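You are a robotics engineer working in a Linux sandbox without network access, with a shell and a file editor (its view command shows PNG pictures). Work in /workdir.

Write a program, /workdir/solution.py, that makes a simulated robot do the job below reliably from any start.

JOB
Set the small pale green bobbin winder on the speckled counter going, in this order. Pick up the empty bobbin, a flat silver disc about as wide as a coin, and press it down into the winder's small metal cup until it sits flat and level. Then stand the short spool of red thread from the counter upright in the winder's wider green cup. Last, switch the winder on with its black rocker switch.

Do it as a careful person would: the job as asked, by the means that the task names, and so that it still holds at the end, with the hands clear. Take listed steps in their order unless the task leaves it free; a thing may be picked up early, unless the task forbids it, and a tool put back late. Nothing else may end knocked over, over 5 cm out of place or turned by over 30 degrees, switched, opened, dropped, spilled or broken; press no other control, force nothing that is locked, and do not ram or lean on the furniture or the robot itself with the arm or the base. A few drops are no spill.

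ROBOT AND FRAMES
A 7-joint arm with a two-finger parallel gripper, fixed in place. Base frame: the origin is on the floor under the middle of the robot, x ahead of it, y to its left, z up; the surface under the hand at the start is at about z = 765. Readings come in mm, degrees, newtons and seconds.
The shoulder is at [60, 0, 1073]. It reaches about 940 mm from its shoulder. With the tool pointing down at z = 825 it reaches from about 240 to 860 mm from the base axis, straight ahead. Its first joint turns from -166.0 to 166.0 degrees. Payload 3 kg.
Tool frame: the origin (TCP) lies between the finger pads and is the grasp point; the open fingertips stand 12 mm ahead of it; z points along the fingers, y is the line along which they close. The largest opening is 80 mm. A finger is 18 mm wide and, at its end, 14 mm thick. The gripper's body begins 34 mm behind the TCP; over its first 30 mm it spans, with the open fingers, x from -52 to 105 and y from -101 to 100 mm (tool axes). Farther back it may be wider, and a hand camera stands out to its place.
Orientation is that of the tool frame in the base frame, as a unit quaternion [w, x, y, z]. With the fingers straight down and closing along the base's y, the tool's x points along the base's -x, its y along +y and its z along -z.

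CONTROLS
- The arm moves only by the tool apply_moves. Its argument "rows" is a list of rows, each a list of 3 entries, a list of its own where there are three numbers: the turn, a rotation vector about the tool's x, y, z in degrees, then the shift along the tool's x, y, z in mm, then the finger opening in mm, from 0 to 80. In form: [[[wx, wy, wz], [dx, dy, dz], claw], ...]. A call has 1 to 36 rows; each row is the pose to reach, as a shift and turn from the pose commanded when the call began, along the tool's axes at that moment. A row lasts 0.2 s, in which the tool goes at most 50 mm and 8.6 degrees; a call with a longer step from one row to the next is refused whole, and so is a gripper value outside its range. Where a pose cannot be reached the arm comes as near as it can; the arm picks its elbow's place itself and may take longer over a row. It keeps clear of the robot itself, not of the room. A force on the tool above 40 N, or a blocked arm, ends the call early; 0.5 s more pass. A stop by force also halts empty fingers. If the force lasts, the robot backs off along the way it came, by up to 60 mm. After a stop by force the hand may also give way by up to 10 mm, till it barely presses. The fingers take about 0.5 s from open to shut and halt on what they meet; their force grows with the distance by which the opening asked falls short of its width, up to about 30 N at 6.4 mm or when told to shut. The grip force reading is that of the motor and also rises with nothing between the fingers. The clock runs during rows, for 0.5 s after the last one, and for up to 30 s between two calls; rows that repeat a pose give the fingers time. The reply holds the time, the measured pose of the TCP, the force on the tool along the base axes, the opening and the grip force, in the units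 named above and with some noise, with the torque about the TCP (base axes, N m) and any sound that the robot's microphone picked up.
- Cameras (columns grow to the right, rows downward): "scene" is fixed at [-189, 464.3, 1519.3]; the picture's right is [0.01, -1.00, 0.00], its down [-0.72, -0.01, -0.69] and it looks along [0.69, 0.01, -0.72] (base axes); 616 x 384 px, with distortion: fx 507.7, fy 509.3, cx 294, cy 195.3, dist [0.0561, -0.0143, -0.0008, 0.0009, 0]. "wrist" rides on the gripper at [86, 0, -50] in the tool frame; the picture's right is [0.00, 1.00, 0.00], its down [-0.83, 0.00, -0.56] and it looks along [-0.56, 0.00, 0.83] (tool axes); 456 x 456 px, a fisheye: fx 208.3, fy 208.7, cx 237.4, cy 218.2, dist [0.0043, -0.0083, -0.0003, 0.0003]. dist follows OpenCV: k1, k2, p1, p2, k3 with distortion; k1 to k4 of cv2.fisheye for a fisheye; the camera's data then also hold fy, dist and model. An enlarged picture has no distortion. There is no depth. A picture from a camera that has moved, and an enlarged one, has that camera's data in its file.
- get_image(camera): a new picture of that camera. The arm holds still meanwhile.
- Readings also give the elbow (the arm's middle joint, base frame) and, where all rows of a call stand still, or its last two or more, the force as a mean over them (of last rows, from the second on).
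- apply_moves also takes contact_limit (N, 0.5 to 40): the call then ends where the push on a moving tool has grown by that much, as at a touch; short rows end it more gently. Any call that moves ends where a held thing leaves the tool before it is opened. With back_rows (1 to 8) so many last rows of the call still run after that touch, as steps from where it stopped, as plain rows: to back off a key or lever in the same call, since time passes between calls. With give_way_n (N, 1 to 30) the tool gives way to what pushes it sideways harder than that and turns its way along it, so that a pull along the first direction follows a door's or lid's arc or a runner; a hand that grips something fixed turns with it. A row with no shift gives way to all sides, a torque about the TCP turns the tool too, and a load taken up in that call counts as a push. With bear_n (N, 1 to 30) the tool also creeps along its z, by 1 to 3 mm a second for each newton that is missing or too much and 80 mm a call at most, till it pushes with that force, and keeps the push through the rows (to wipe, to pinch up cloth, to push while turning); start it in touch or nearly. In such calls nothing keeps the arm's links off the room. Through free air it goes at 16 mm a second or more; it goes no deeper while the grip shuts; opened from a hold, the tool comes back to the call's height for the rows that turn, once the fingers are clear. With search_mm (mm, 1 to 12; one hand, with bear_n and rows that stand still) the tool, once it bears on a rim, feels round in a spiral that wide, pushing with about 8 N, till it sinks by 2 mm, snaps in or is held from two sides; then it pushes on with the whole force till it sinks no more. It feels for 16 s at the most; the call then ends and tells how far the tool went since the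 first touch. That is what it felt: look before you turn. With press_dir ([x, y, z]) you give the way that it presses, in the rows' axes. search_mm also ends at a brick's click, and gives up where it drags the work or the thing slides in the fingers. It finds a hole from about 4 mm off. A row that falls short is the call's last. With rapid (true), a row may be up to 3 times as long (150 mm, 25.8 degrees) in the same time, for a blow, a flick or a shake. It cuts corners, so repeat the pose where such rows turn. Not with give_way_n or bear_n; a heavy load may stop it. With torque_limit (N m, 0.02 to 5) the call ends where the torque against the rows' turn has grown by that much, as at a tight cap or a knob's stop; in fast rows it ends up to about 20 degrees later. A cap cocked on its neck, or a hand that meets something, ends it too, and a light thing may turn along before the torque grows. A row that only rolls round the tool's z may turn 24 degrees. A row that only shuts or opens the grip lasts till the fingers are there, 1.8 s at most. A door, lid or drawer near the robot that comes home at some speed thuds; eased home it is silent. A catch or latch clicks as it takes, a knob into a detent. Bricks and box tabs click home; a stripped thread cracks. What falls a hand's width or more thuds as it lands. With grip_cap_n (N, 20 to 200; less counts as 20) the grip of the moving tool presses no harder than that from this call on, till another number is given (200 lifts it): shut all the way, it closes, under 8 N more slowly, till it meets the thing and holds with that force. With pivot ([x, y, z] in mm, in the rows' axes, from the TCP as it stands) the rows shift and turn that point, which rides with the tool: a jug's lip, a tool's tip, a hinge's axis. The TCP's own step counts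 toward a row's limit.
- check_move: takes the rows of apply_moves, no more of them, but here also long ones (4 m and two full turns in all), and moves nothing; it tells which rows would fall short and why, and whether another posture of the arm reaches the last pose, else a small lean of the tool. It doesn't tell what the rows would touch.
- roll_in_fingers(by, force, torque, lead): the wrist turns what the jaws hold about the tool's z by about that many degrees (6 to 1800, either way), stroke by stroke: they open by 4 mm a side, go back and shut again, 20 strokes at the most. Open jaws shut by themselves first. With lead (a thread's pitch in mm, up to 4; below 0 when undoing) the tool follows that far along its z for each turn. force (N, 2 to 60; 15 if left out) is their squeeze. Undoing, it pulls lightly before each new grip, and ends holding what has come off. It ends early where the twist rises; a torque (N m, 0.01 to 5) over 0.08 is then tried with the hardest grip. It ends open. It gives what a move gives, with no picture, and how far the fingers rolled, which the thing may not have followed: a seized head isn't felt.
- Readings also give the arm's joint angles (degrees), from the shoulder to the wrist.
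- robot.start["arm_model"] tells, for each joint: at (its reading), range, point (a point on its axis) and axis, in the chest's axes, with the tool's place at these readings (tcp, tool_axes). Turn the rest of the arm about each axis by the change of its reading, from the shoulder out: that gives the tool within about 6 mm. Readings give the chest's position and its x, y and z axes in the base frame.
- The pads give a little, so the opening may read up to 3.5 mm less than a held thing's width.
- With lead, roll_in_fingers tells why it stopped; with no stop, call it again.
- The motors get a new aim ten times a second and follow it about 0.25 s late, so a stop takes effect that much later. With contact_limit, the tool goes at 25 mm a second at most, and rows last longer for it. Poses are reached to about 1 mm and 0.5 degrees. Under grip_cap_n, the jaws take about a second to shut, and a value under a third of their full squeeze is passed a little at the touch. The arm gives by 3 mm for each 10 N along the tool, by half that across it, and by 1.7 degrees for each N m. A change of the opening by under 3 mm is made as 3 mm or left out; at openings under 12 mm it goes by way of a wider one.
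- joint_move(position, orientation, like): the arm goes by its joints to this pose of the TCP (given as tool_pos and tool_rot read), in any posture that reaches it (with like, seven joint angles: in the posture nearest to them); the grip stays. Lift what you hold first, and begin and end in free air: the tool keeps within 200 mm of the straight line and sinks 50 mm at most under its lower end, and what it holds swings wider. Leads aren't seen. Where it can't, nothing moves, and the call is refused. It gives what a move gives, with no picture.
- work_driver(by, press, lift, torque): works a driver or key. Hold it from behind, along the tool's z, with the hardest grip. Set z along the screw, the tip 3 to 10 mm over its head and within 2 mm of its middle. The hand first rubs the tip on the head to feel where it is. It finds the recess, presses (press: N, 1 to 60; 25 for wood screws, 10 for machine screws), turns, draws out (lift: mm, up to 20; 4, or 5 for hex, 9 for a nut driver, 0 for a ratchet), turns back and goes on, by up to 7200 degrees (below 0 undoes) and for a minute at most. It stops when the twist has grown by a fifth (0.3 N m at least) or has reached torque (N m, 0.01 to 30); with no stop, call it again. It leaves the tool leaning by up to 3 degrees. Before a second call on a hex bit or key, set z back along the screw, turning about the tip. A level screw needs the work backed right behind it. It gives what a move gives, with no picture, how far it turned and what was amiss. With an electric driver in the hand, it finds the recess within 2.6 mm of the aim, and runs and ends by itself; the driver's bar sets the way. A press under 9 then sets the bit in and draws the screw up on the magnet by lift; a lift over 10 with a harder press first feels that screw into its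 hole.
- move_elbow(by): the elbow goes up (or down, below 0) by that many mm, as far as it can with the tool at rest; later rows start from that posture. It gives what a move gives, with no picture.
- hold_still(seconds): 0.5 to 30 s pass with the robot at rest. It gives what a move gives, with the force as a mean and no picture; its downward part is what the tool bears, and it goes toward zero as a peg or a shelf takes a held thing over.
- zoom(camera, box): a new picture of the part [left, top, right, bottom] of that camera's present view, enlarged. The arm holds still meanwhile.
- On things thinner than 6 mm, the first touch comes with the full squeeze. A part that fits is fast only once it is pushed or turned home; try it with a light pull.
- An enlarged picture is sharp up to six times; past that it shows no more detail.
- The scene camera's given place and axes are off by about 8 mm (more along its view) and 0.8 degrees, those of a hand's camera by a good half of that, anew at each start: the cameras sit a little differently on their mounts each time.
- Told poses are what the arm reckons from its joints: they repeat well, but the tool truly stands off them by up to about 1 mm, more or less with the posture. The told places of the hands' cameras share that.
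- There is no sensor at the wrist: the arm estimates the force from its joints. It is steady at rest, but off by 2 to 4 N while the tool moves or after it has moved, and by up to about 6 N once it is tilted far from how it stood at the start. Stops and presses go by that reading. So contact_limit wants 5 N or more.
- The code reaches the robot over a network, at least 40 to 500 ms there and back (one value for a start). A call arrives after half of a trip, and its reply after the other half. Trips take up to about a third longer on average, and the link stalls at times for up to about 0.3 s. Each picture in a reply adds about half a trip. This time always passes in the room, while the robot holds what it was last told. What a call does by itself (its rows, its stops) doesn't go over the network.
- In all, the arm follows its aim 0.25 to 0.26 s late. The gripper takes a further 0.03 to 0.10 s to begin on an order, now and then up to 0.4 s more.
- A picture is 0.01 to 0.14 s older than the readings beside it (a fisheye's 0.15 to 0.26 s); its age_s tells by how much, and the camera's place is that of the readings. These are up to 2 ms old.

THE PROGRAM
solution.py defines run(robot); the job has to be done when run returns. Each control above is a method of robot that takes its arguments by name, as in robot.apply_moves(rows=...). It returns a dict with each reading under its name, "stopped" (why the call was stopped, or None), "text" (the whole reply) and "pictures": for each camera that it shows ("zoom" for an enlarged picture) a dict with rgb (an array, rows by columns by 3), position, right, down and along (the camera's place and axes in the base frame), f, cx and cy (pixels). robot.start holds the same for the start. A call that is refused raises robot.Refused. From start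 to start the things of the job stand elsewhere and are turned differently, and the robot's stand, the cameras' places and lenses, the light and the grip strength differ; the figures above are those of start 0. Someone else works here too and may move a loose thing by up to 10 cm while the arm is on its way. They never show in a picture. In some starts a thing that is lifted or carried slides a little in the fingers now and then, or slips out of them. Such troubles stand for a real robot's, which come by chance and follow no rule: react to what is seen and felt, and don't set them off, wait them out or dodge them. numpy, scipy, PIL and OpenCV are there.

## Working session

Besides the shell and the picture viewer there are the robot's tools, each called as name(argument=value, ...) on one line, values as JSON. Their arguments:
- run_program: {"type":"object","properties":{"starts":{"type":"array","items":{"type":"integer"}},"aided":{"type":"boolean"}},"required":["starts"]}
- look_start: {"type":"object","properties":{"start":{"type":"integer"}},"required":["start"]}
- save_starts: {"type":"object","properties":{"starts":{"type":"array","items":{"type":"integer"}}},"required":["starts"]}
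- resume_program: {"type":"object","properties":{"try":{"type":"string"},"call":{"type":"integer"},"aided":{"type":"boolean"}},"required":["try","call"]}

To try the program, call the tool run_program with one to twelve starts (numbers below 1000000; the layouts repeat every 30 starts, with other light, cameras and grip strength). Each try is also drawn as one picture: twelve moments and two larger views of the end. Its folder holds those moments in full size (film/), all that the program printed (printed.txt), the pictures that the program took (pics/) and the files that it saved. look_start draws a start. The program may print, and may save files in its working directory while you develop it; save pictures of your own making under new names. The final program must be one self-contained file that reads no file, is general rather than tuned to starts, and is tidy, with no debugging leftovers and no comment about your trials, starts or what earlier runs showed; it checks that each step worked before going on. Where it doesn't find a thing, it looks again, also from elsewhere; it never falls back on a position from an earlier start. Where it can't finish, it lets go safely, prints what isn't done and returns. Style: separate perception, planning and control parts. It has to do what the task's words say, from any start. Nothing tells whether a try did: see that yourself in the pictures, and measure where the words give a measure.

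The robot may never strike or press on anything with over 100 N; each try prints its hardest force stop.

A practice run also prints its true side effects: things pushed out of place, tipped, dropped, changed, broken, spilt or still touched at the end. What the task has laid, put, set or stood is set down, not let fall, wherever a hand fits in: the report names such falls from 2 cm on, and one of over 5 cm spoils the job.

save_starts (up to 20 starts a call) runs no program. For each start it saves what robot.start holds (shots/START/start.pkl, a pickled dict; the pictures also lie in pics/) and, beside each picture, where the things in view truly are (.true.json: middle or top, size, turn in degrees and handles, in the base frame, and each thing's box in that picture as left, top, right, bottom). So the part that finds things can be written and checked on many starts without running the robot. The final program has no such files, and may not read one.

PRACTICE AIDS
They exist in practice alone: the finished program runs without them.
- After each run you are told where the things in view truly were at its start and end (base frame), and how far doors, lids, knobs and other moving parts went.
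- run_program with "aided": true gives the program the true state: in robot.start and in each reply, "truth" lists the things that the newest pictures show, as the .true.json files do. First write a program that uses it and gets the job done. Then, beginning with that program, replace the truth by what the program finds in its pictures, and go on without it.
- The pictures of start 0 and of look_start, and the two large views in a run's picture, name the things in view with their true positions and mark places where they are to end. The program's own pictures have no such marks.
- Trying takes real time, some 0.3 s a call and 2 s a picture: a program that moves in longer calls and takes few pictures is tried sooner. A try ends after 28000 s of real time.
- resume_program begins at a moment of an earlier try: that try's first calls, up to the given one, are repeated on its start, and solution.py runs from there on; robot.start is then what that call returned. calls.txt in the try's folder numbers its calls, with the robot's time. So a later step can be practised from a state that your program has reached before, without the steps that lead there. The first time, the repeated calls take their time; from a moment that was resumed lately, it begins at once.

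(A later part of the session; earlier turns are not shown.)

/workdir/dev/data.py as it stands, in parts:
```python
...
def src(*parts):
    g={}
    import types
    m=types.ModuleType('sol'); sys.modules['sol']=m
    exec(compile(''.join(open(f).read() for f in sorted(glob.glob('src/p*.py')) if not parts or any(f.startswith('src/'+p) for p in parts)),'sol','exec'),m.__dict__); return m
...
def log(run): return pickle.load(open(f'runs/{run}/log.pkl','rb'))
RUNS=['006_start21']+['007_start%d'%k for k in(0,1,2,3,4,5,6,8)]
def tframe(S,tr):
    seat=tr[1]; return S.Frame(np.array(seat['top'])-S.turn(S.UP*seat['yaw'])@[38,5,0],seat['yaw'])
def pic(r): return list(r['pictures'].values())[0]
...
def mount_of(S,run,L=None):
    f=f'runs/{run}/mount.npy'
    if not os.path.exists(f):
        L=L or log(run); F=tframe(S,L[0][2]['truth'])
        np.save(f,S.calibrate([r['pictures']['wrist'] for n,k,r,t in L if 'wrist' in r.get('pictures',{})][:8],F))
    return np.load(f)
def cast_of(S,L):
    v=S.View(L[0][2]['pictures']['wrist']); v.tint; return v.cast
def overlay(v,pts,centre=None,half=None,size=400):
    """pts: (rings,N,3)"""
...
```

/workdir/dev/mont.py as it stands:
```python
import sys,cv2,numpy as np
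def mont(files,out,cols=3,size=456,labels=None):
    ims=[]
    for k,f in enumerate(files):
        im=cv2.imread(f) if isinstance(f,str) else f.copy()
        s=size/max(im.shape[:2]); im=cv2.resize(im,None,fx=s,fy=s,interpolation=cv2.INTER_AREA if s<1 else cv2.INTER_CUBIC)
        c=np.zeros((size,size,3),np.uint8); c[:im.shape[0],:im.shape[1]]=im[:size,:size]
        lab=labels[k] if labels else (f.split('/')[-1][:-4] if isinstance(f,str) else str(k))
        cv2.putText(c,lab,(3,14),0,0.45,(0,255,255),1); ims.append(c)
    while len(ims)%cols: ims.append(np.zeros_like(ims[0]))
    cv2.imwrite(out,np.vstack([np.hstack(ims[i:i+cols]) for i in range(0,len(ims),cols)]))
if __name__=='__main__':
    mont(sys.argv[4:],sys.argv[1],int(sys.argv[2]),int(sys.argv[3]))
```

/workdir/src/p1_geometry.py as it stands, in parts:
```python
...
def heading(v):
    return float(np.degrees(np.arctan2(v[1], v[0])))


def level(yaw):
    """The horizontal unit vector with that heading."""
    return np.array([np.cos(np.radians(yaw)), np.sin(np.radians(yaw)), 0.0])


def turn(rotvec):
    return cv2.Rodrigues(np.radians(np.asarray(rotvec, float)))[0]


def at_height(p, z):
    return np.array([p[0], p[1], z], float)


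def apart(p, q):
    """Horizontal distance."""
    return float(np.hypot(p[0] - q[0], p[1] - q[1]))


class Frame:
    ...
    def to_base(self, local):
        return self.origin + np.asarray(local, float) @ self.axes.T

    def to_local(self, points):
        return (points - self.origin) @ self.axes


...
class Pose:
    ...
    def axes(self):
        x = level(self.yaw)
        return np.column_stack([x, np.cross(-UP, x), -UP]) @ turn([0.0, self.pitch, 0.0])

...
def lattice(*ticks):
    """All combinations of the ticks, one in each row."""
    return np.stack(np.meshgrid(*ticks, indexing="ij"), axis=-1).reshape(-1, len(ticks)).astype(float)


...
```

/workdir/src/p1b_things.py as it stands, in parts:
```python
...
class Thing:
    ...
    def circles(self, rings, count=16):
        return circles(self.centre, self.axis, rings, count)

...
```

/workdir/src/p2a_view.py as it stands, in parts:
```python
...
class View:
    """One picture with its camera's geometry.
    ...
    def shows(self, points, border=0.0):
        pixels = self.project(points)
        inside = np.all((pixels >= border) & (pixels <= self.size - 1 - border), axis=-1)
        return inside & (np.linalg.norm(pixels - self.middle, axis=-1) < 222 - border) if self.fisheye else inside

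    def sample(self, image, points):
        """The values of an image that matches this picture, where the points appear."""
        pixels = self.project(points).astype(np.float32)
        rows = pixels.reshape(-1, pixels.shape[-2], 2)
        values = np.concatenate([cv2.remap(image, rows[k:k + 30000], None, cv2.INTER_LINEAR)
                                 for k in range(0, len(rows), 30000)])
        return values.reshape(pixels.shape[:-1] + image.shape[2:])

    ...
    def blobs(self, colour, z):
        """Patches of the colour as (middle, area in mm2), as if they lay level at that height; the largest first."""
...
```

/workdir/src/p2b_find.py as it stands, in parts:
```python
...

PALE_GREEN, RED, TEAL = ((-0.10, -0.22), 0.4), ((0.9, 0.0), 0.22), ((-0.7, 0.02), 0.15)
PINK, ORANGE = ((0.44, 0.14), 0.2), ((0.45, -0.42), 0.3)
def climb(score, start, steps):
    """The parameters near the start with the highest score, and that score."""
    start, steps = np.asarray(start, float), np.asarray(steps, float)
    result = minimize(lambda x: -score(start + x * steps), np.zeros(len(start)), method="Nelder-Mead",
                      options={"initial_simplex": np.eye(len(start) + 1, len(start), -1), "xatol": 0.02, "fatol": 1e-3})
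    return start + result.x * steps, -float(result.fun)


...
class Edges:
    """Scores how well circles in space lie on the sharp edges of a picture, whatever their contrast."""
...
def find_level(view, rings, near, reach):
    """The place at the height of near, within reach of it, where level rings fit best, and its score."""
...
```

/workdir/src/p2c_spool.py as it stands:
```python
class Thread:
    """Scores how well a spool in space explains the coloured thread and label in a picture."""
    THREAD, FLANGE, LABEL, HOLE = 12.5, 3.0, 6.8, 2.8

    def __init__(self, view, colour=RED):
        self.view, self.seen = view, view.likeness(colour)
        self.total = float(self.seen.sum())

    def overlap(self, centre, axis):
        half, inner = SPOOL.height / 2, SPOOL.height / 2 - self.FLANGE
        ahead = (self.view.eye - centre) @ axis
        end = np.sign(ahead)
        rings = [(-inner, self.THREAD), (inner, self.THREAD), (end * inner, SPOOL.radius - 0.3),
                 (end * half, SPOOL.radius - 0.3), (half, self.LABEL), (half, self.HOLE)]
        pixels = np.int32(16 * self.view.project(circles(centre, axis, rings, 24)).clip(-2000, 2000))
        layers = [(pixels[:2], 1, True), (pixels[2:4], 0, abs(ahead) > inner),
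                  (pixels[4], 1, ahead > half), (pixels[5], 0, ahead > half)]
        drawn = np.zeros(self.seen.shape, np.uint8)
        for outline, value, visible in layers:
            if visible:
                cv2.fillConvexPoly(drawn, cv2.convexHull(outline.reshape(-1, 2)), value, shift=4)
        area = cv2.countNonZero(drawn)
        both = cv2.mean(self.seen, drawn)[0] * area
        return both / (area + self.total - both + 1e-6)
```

View /workdir/m0.png

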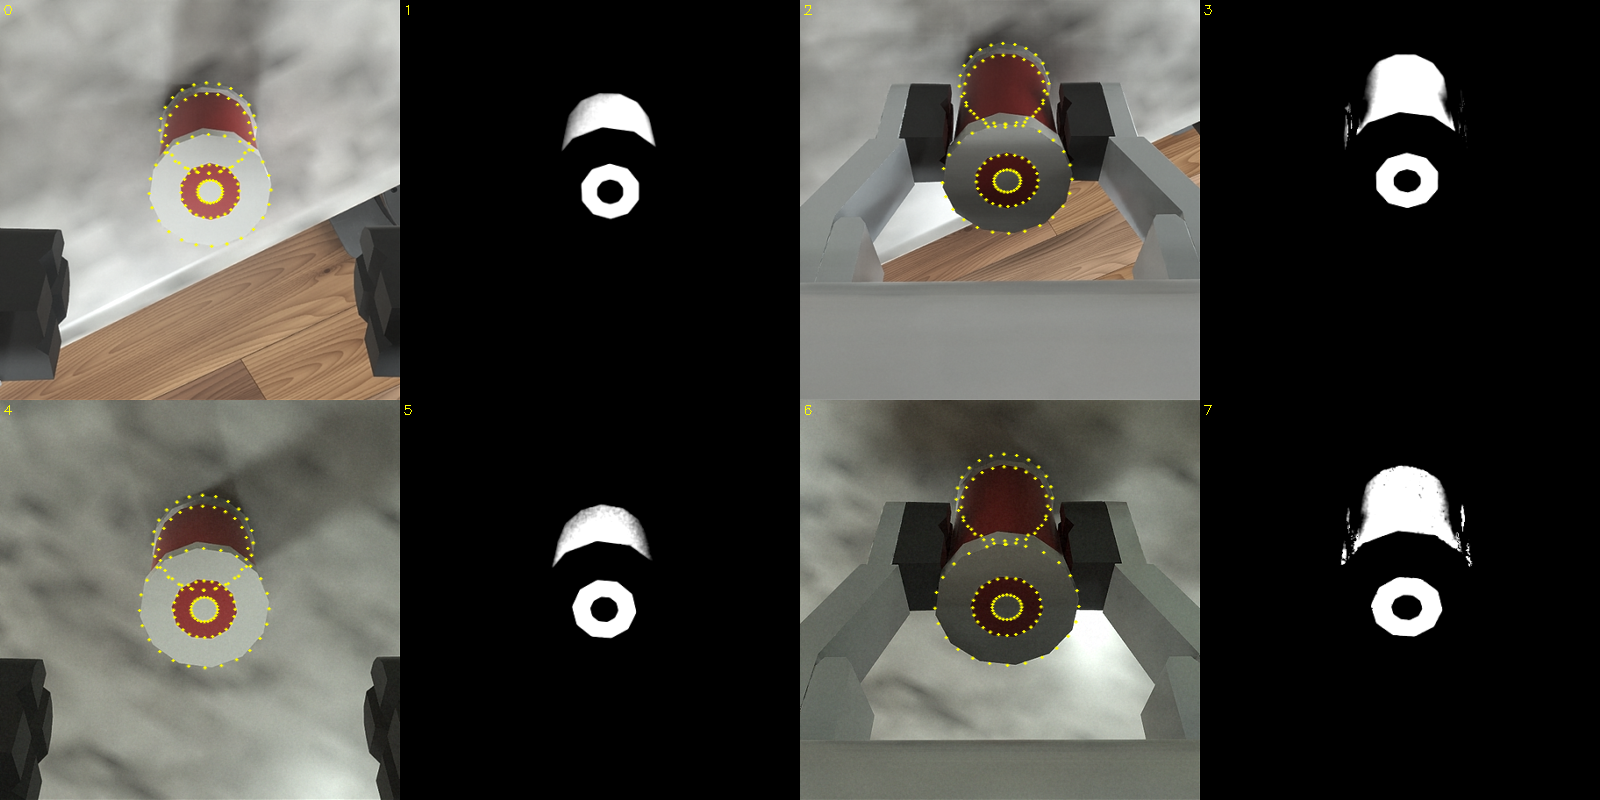

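```bash
cd /workdir && sed -i 's/((0.9, 0.0), 0.22), ((-0.7, 0.02), 0.15)/((0.65, 0.0), 0.2), ((-0.55, 0.02), 0.15)/' src/p2b_find.py && python - <<'E'
import sys; sys.path.insert(0,'dev')
from data import *
S=src('p0','p1','p2')
np.set_printoptions(precision=2,suppress=True,linewidth=200)
D=[]
for run in RUNS:
    L=log(run); F=tframe(S,L[0][2]['truth']); m=mount_of(S,run,L); cast=cast_of(S,L)
    for n,k,r,t in L[1:]:
        if 'tool_pos' in r: last=r
        if t in('spool_hover','spool_grasp') and r['pictures']:
            v=S.View(pic(r),m,cast); c=np.array(r['truth'][2]['centre']); c[2]=786; T=S.Thread(v)
            h=S.heading(v.axes[:,0])-90; D.append((T,c,h,t,np.array(last['tool_pos'])))
def fit(T,c): return S.climb(lambda x:T.overlap(S.at_height(x,786),S.UP),c[:2],(.5,.5))
def total(p):
    S.Thread.THREAD,S.Thread.FLANGE,S.Thread.LABEL,S.Thread.HOLE=p
    return np.mean([fit(T,c)[1] for T,c,*_ in D[::2]])
p,sc=S.climb(lambda p:total(p)*10,(12.3,4,6.7,2.8),(.3,.5,.3,.3)); print(p,sc); total(p)
for T,c,h,t,tcp in D:
    x,sc=fit(T,c); e=S.at_height(x,786)-c
    ax=lambda a:S.turn(S.level(h+90)*a)@S.UP
    y,s2=S.climb(lambda y:T.overlap(S.at_height(x,786)+S.level(h)*y[0]+S.UP*y[1],ax(y[2])),(0,0,0),(1,1,2))
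    pe,se=S.find_level(T.view,((0,13.75),(0,6.7),(0,2.8)),S.at_height(c,807),4); e2=pe-c
    print(t,'along %.2f side %.2f'%(e@S.level(h),e@S.level(h+90)),'%.3f'%sc,'free',y,'%.3f'%s2,'| rings along %.2f side %.2f %.2f'%(e2@S.level(h),e2@S.level(h+90),se),'side to tcp %.2f'%((pe-tcp)@S.level(h+90)))
E
```

```text
[12.38  4.39  6.74  2.8 ] 9.529066377220817
spool_hover along 1.90 side 1.15 0.956 free [-0.03  0.06 -0.01] 0.956 | rings along 1.83 side 1.05 2.49 side to tcp 0.92
spool_grasp along 2.11 side 0.40 0.902 free [-0.27  0.39 -0.08] 0.903 | rings along 1.93 side 0.32 2.52 side to tcp 0.43
spool_hover along 1.46 side 0.84 0.950 free [-0.03  0.03  0.04] 0.950 | rings along 1.45 side 0.86 2.60 side to tcp 0.87
spool_grasp along 1.08 side 1.12 0.903 free [-0.11  0.25 -0.29] 0.904 | rings along 1.02 side 1.14 2.43 side to tcp 0.78
spool_hover along 1.08 side -0.18 0.954 free [-0.16  0.46 -0.14] 0.955 | rings along 1.03 side -0.14 2.42 side to tcp 0.02
spool_grasp along 1.17 side 0.02 0.907 free [-0.34  0.51 -0.03] 0.911 | rings along 1.25 side 0.04 2.40 side to tcp -0.10
spool_hover along -0.08 side 1.36 0.956 free [ 0.24 -0.63  0.14] 0.957 | rings along -0.23 side 1.37 2.32 side to tcp 0.88
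spool_grasp along -1.02 side 0.47 0.935 free [ 0.39 -0.41 -0.07] 0.938 | rings along -1.11 side 0.52 2.47 side to tcp 1.04
spool_hover along 0.79 side -0.33 0.946 free [ 0.01 -0.02  0.  ] 0.946 | rings along 0.73 side -0.29 2.54 side to tcp -0.37
spool_grasp along 0.87 side -0.57 0.932 free [-0.28  0.33 -0.13] 0.934 | rings along 0.72 side -0.58 2.53 side to tcp -0.39
spool_hover along 0.33 side 0.64 0.957 free [-0.03  0.02  0.01] 0.957 | rings along 0.27 side 0.61 2.47 side to tcp 0.57
spool_grasp along 0.18 side 0.54 0.907 free [-0.27  0.34 -0.01] 0.909 | rings along 0.23 side 0.47 2.36 side to tcp -0.42
```

```bash
cd /workdir && sed -i 's/THREAD, FLANGE, LABEL, HOLE = 12.5, 3.0, 6.8, 2.8/THREAD, FLANGE, LABEL, HOLE = 12.4, 4.4, 6.75, 2.8/' src/p2c_spool.py && python - <<'E'
import sys; sys.path.insert(0,'dev')
from data import *
S=src('p0','p1','p2')
np.set_printoptions(precision=2,suppress=True,linewidth=200)
D=[];ims=[]
for run in RUNS:
    L=log(run); F=tframe(S,L[0][2]['truth']); m=mount_of(S,run,L); cast=cast_of(S,L)
    for n,k,r,t in L[1:]:
        if 'tool_pos' in r: last=r
        if t in('bobbin_hover','bobbin_grasp') and r['pictures']:
            v=S.View(pic(r),m,cast); c=np.array(r['truth'][0]['centre']); c[2]=765+11.7; h=S.heading(v.axes[:,0])-90
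            p,sc=S.find_level(v,((0,10.15),),c,3); E=S.Edges(v)
            x,s1=S.climb(lambda x:E.fit(S.at_height(x,c[2])[None],S.UP,((0,x[2]),),120)[0]*10,(*p[:2],10.15),(.1,.1,.1))
            zs=np.arange(-14,-8,.1); prof=[E.fit(S.at_height(x,c[2])[None],S.UP,((z,x[2]),),120)[0] for z in zs]
            e=S.at_height(x,c[2])-c
            print(run,t,'along %.2f side %.2f R %.2f score %.2f'%(e@S.level(h),e@S.level(h+90),x[2],s1/10),'low z %.1f %.2f'%(zs[np.argmax(prof)],max(prof)),'tcp side %.2f'%((c+e-last['tool_pos'])@S.level(h+90)))
            if len(ims)<8: ims.append(overlay(v,S.circles(c+e,S.UP,((0,x[2]),(zs[np.argmax(prof)],x[2])),28),c-S.UP*4,19))
mont(ims,'m0.png',4,400)
E
```

```text
006_start21 bobbin_hover along 0.11 side 1.53 R 10.18 score 0.85 low z -8.1 0.49 tcp side 1.97
006_start21 bobbin_grasp along -0.67 side 1.48 R 10.14 score 0.81 low z -10.4 0.44 tcp side 0.61
007_start1 bobbin_hover along 0.29 side 0.86 R 10.07 score 0.80 low z -12.0 0.37 tcp side 0.90
007_start1 bobbin_grasp along -0.49 side 1.35 R 10.07 score 0.75 low z -10.5 0.42 tcp side 1.23
007_start2 bobbin_hover along 0.58 side -0.04 R 10.09 score 0.83 low z -11.9 0.40 tcp side -0.18
007_start2 bobbin_grasp along -0.12 side -0.55 R 10.10 score 0.77 low z -10.4 0.41 tcp side -0.21
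007_start3 bobbin_hover along -1.06 side 0.34 R 10.13 score 0.74 low z -9.4 0.36 tcp side 0.43
007_start3 bobbin_grasp along -0.72 side 1.15 R 10.19 score 0.56 low z -11.4 0.34 tcp side 1.20
007_start6 bobbin_hover along -0.74 side -0.10 R 10.02 score 0.88 low z -9.0 0.46 tcp side 0.45
007_start6 bobbin_grasp along -0.68 side -0.53 R 10.18 score 0.74 low z -9.6 0.43 tcp side -0.04
007_start8 bobbin_hover along 1.21 side -0.45 R 10.17 score 0.86 low z -11.9 0.42 tcp side -0.72
007_start8 bobbin_grasp along 0.54 side 0.05 R 10.18 score 0.67 low z -10.9 0.39 tcp side 0.27
```

View /workdir/m0.png

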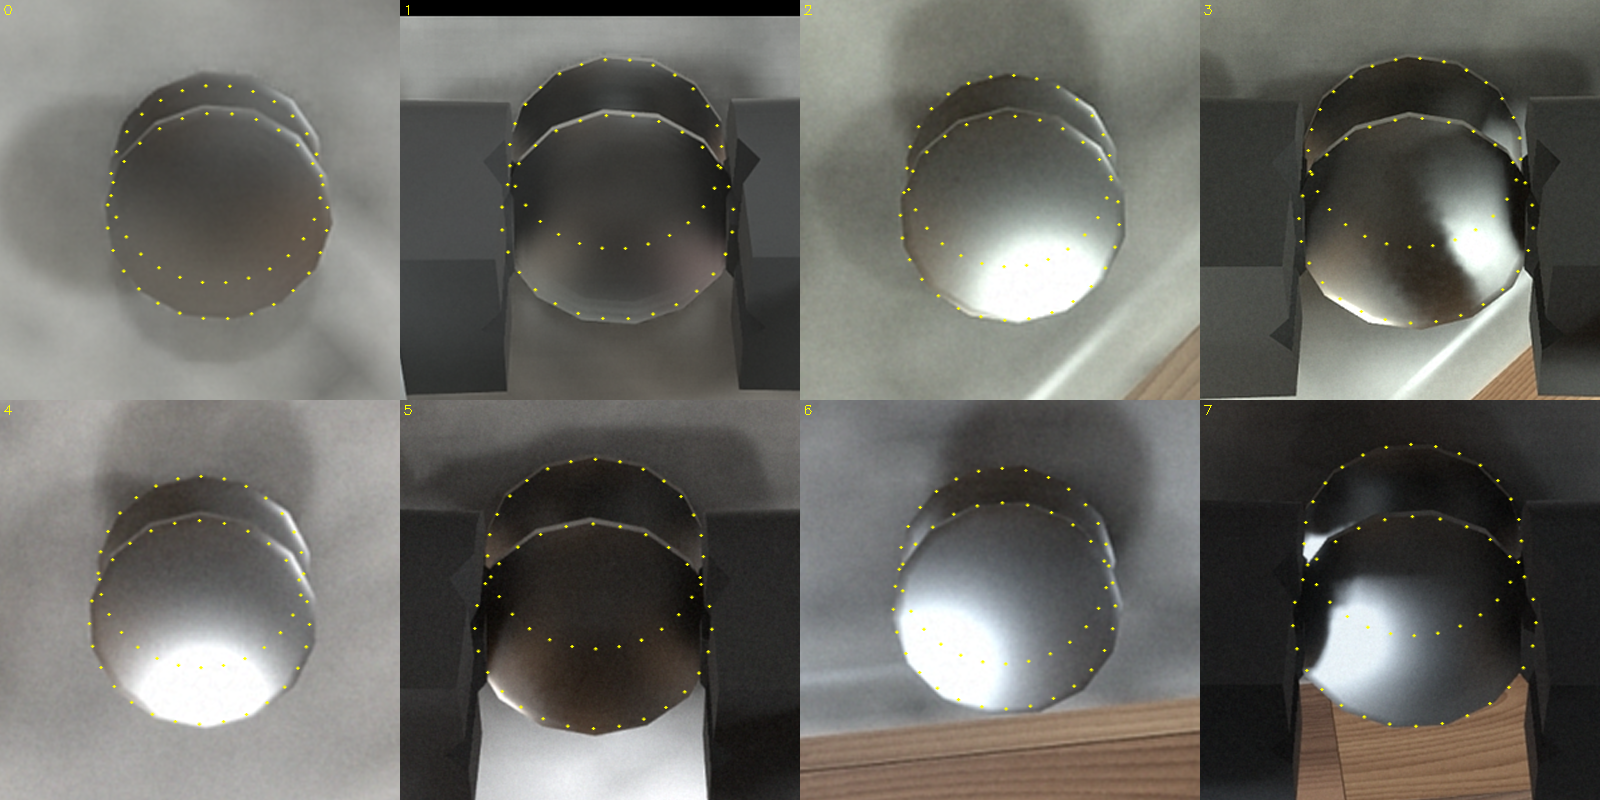

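```bash
cd /workdir && python - <<'E'
import sys; sys.path.insert(0,'dev')
from data import *
S=src('p0','p1','p2')
np.set_printoptions(precision=1,suppress=True,linewidth=200)
ims=[]
for run in RUNS:
    L=log(run); F=tframe(S,L[0][2]['truth']); m=mount_of(S,run,L); cast=cast_of(S,L); o=[]
    for n,k,r,t in L:
        if t=='tile' and r['pictures']:
            v=S.View(pic(r),m,cast)
            if v.shows(F.to_base(S.LAMP),12):
                g=S.lattice(np.arange(20,65,.25),(-45,),np.arange(45,0,-.25)); im=v.sample(v.rgb,F.to_base(g).reshape(180,180,3)).transpose(1,0,2)
                d=cv2.GaussianBlur(im.mean(2),(0,0),6)[40:140,40:140]; i=np.unravel_index(d.argmin(),d.shape); o.append(('lamp',20+(i[1]+40)/4,45-(i[0]+40)/4)); ims.append(im[...,::-1].copy())
        if 'wrist' in r.get('pictures',{}):
            v=S.View(r['pictures']['wrist'],m,cast)
            for p,a in v.blobs(S.PINK,765+220)[:1]:
                if a>600: o.append(('wheel',F.to_local(p)[:2],round(a)))
            for p,a in v.blobs(S.ORANGE,765+95):
                if S.apart(p,F.to_base([215,-60,0]))<30: o.append(('btn',F.to_local(p)[:2],round(a)))
    print(run,*[' '.join(map(str,x))+';' for x in o])
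mont(ims,'m0.png',9,180)
E
```

```text
006_start21 wheel [-160.2  -99.5] 6890; btn [212.7 -65.9] 391; lamp 47.0 10.25; btn [210.9 -62.5] 429; btn [210.7 -59.6] 321; btn [204.4 -73.1] 92;
007_start0 wheel [ 747.5 -142.1] 9801; btn [215.  -62.6] 342; lamp 47.75 11.25; btn [211.3 -62.5] 422; btn [210.8 -58.8] 297;
007_start1 wheel [-305.1   43.6] 2541; btn [212.8 -62.8] 419; lamp 49.0 11.0; btn [212.7 -61.4] 457; btn [212.1 -58.5] 353;
007_start2 wheel [-159.8  -94.2] 6307; btn [212.2 -62.6] 340; lamp 46.5 11.75; btn [211.4 -60.3] 457; btn [210.7 -57.9] 322; btn [211.8 -59. ] 303;
007_start3 wheel [-341.3  106.9] 4272; btn [211.1 -62.6] 428; lamp 47.0 11.75; btn [211.4 -61.6] 453; btn [211.  -58.1] 330;
007_start4 wheel [-161.5  -97.6] 14112; btn [216.6 -63.8] 419; wheel [-169.4 -120.5] 1604; lamp 47.75 11.5; btn [212.8 -61.3] 445; btn [205.5 -66.4] 17; btn [212.4 -58.3] 293;
007_start5 wheel [705.4 -82.7] 7405; btn [214.  -63.6] 360; lamp 47.75 10.5; btn [212.  -62.5] 436; btn [210.5 -59.5] 308;
007_start6 wheel [-158.3  -96.8] 4393; btn [209.4 -63.9] 436; lamp 46.0 12.0; btn [210.2 -60.8] 435; btn [209.8 -57.8] 315;
007_start8 wheel [-127.2  -44.3] 1933; btn [211.5 -64.8] 385; wheel [-307.8 -168.1] 606; lamp 46.75 11.0; btn [210.9 -61.6] 448; btn [210.8 -58.1] 325;
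```

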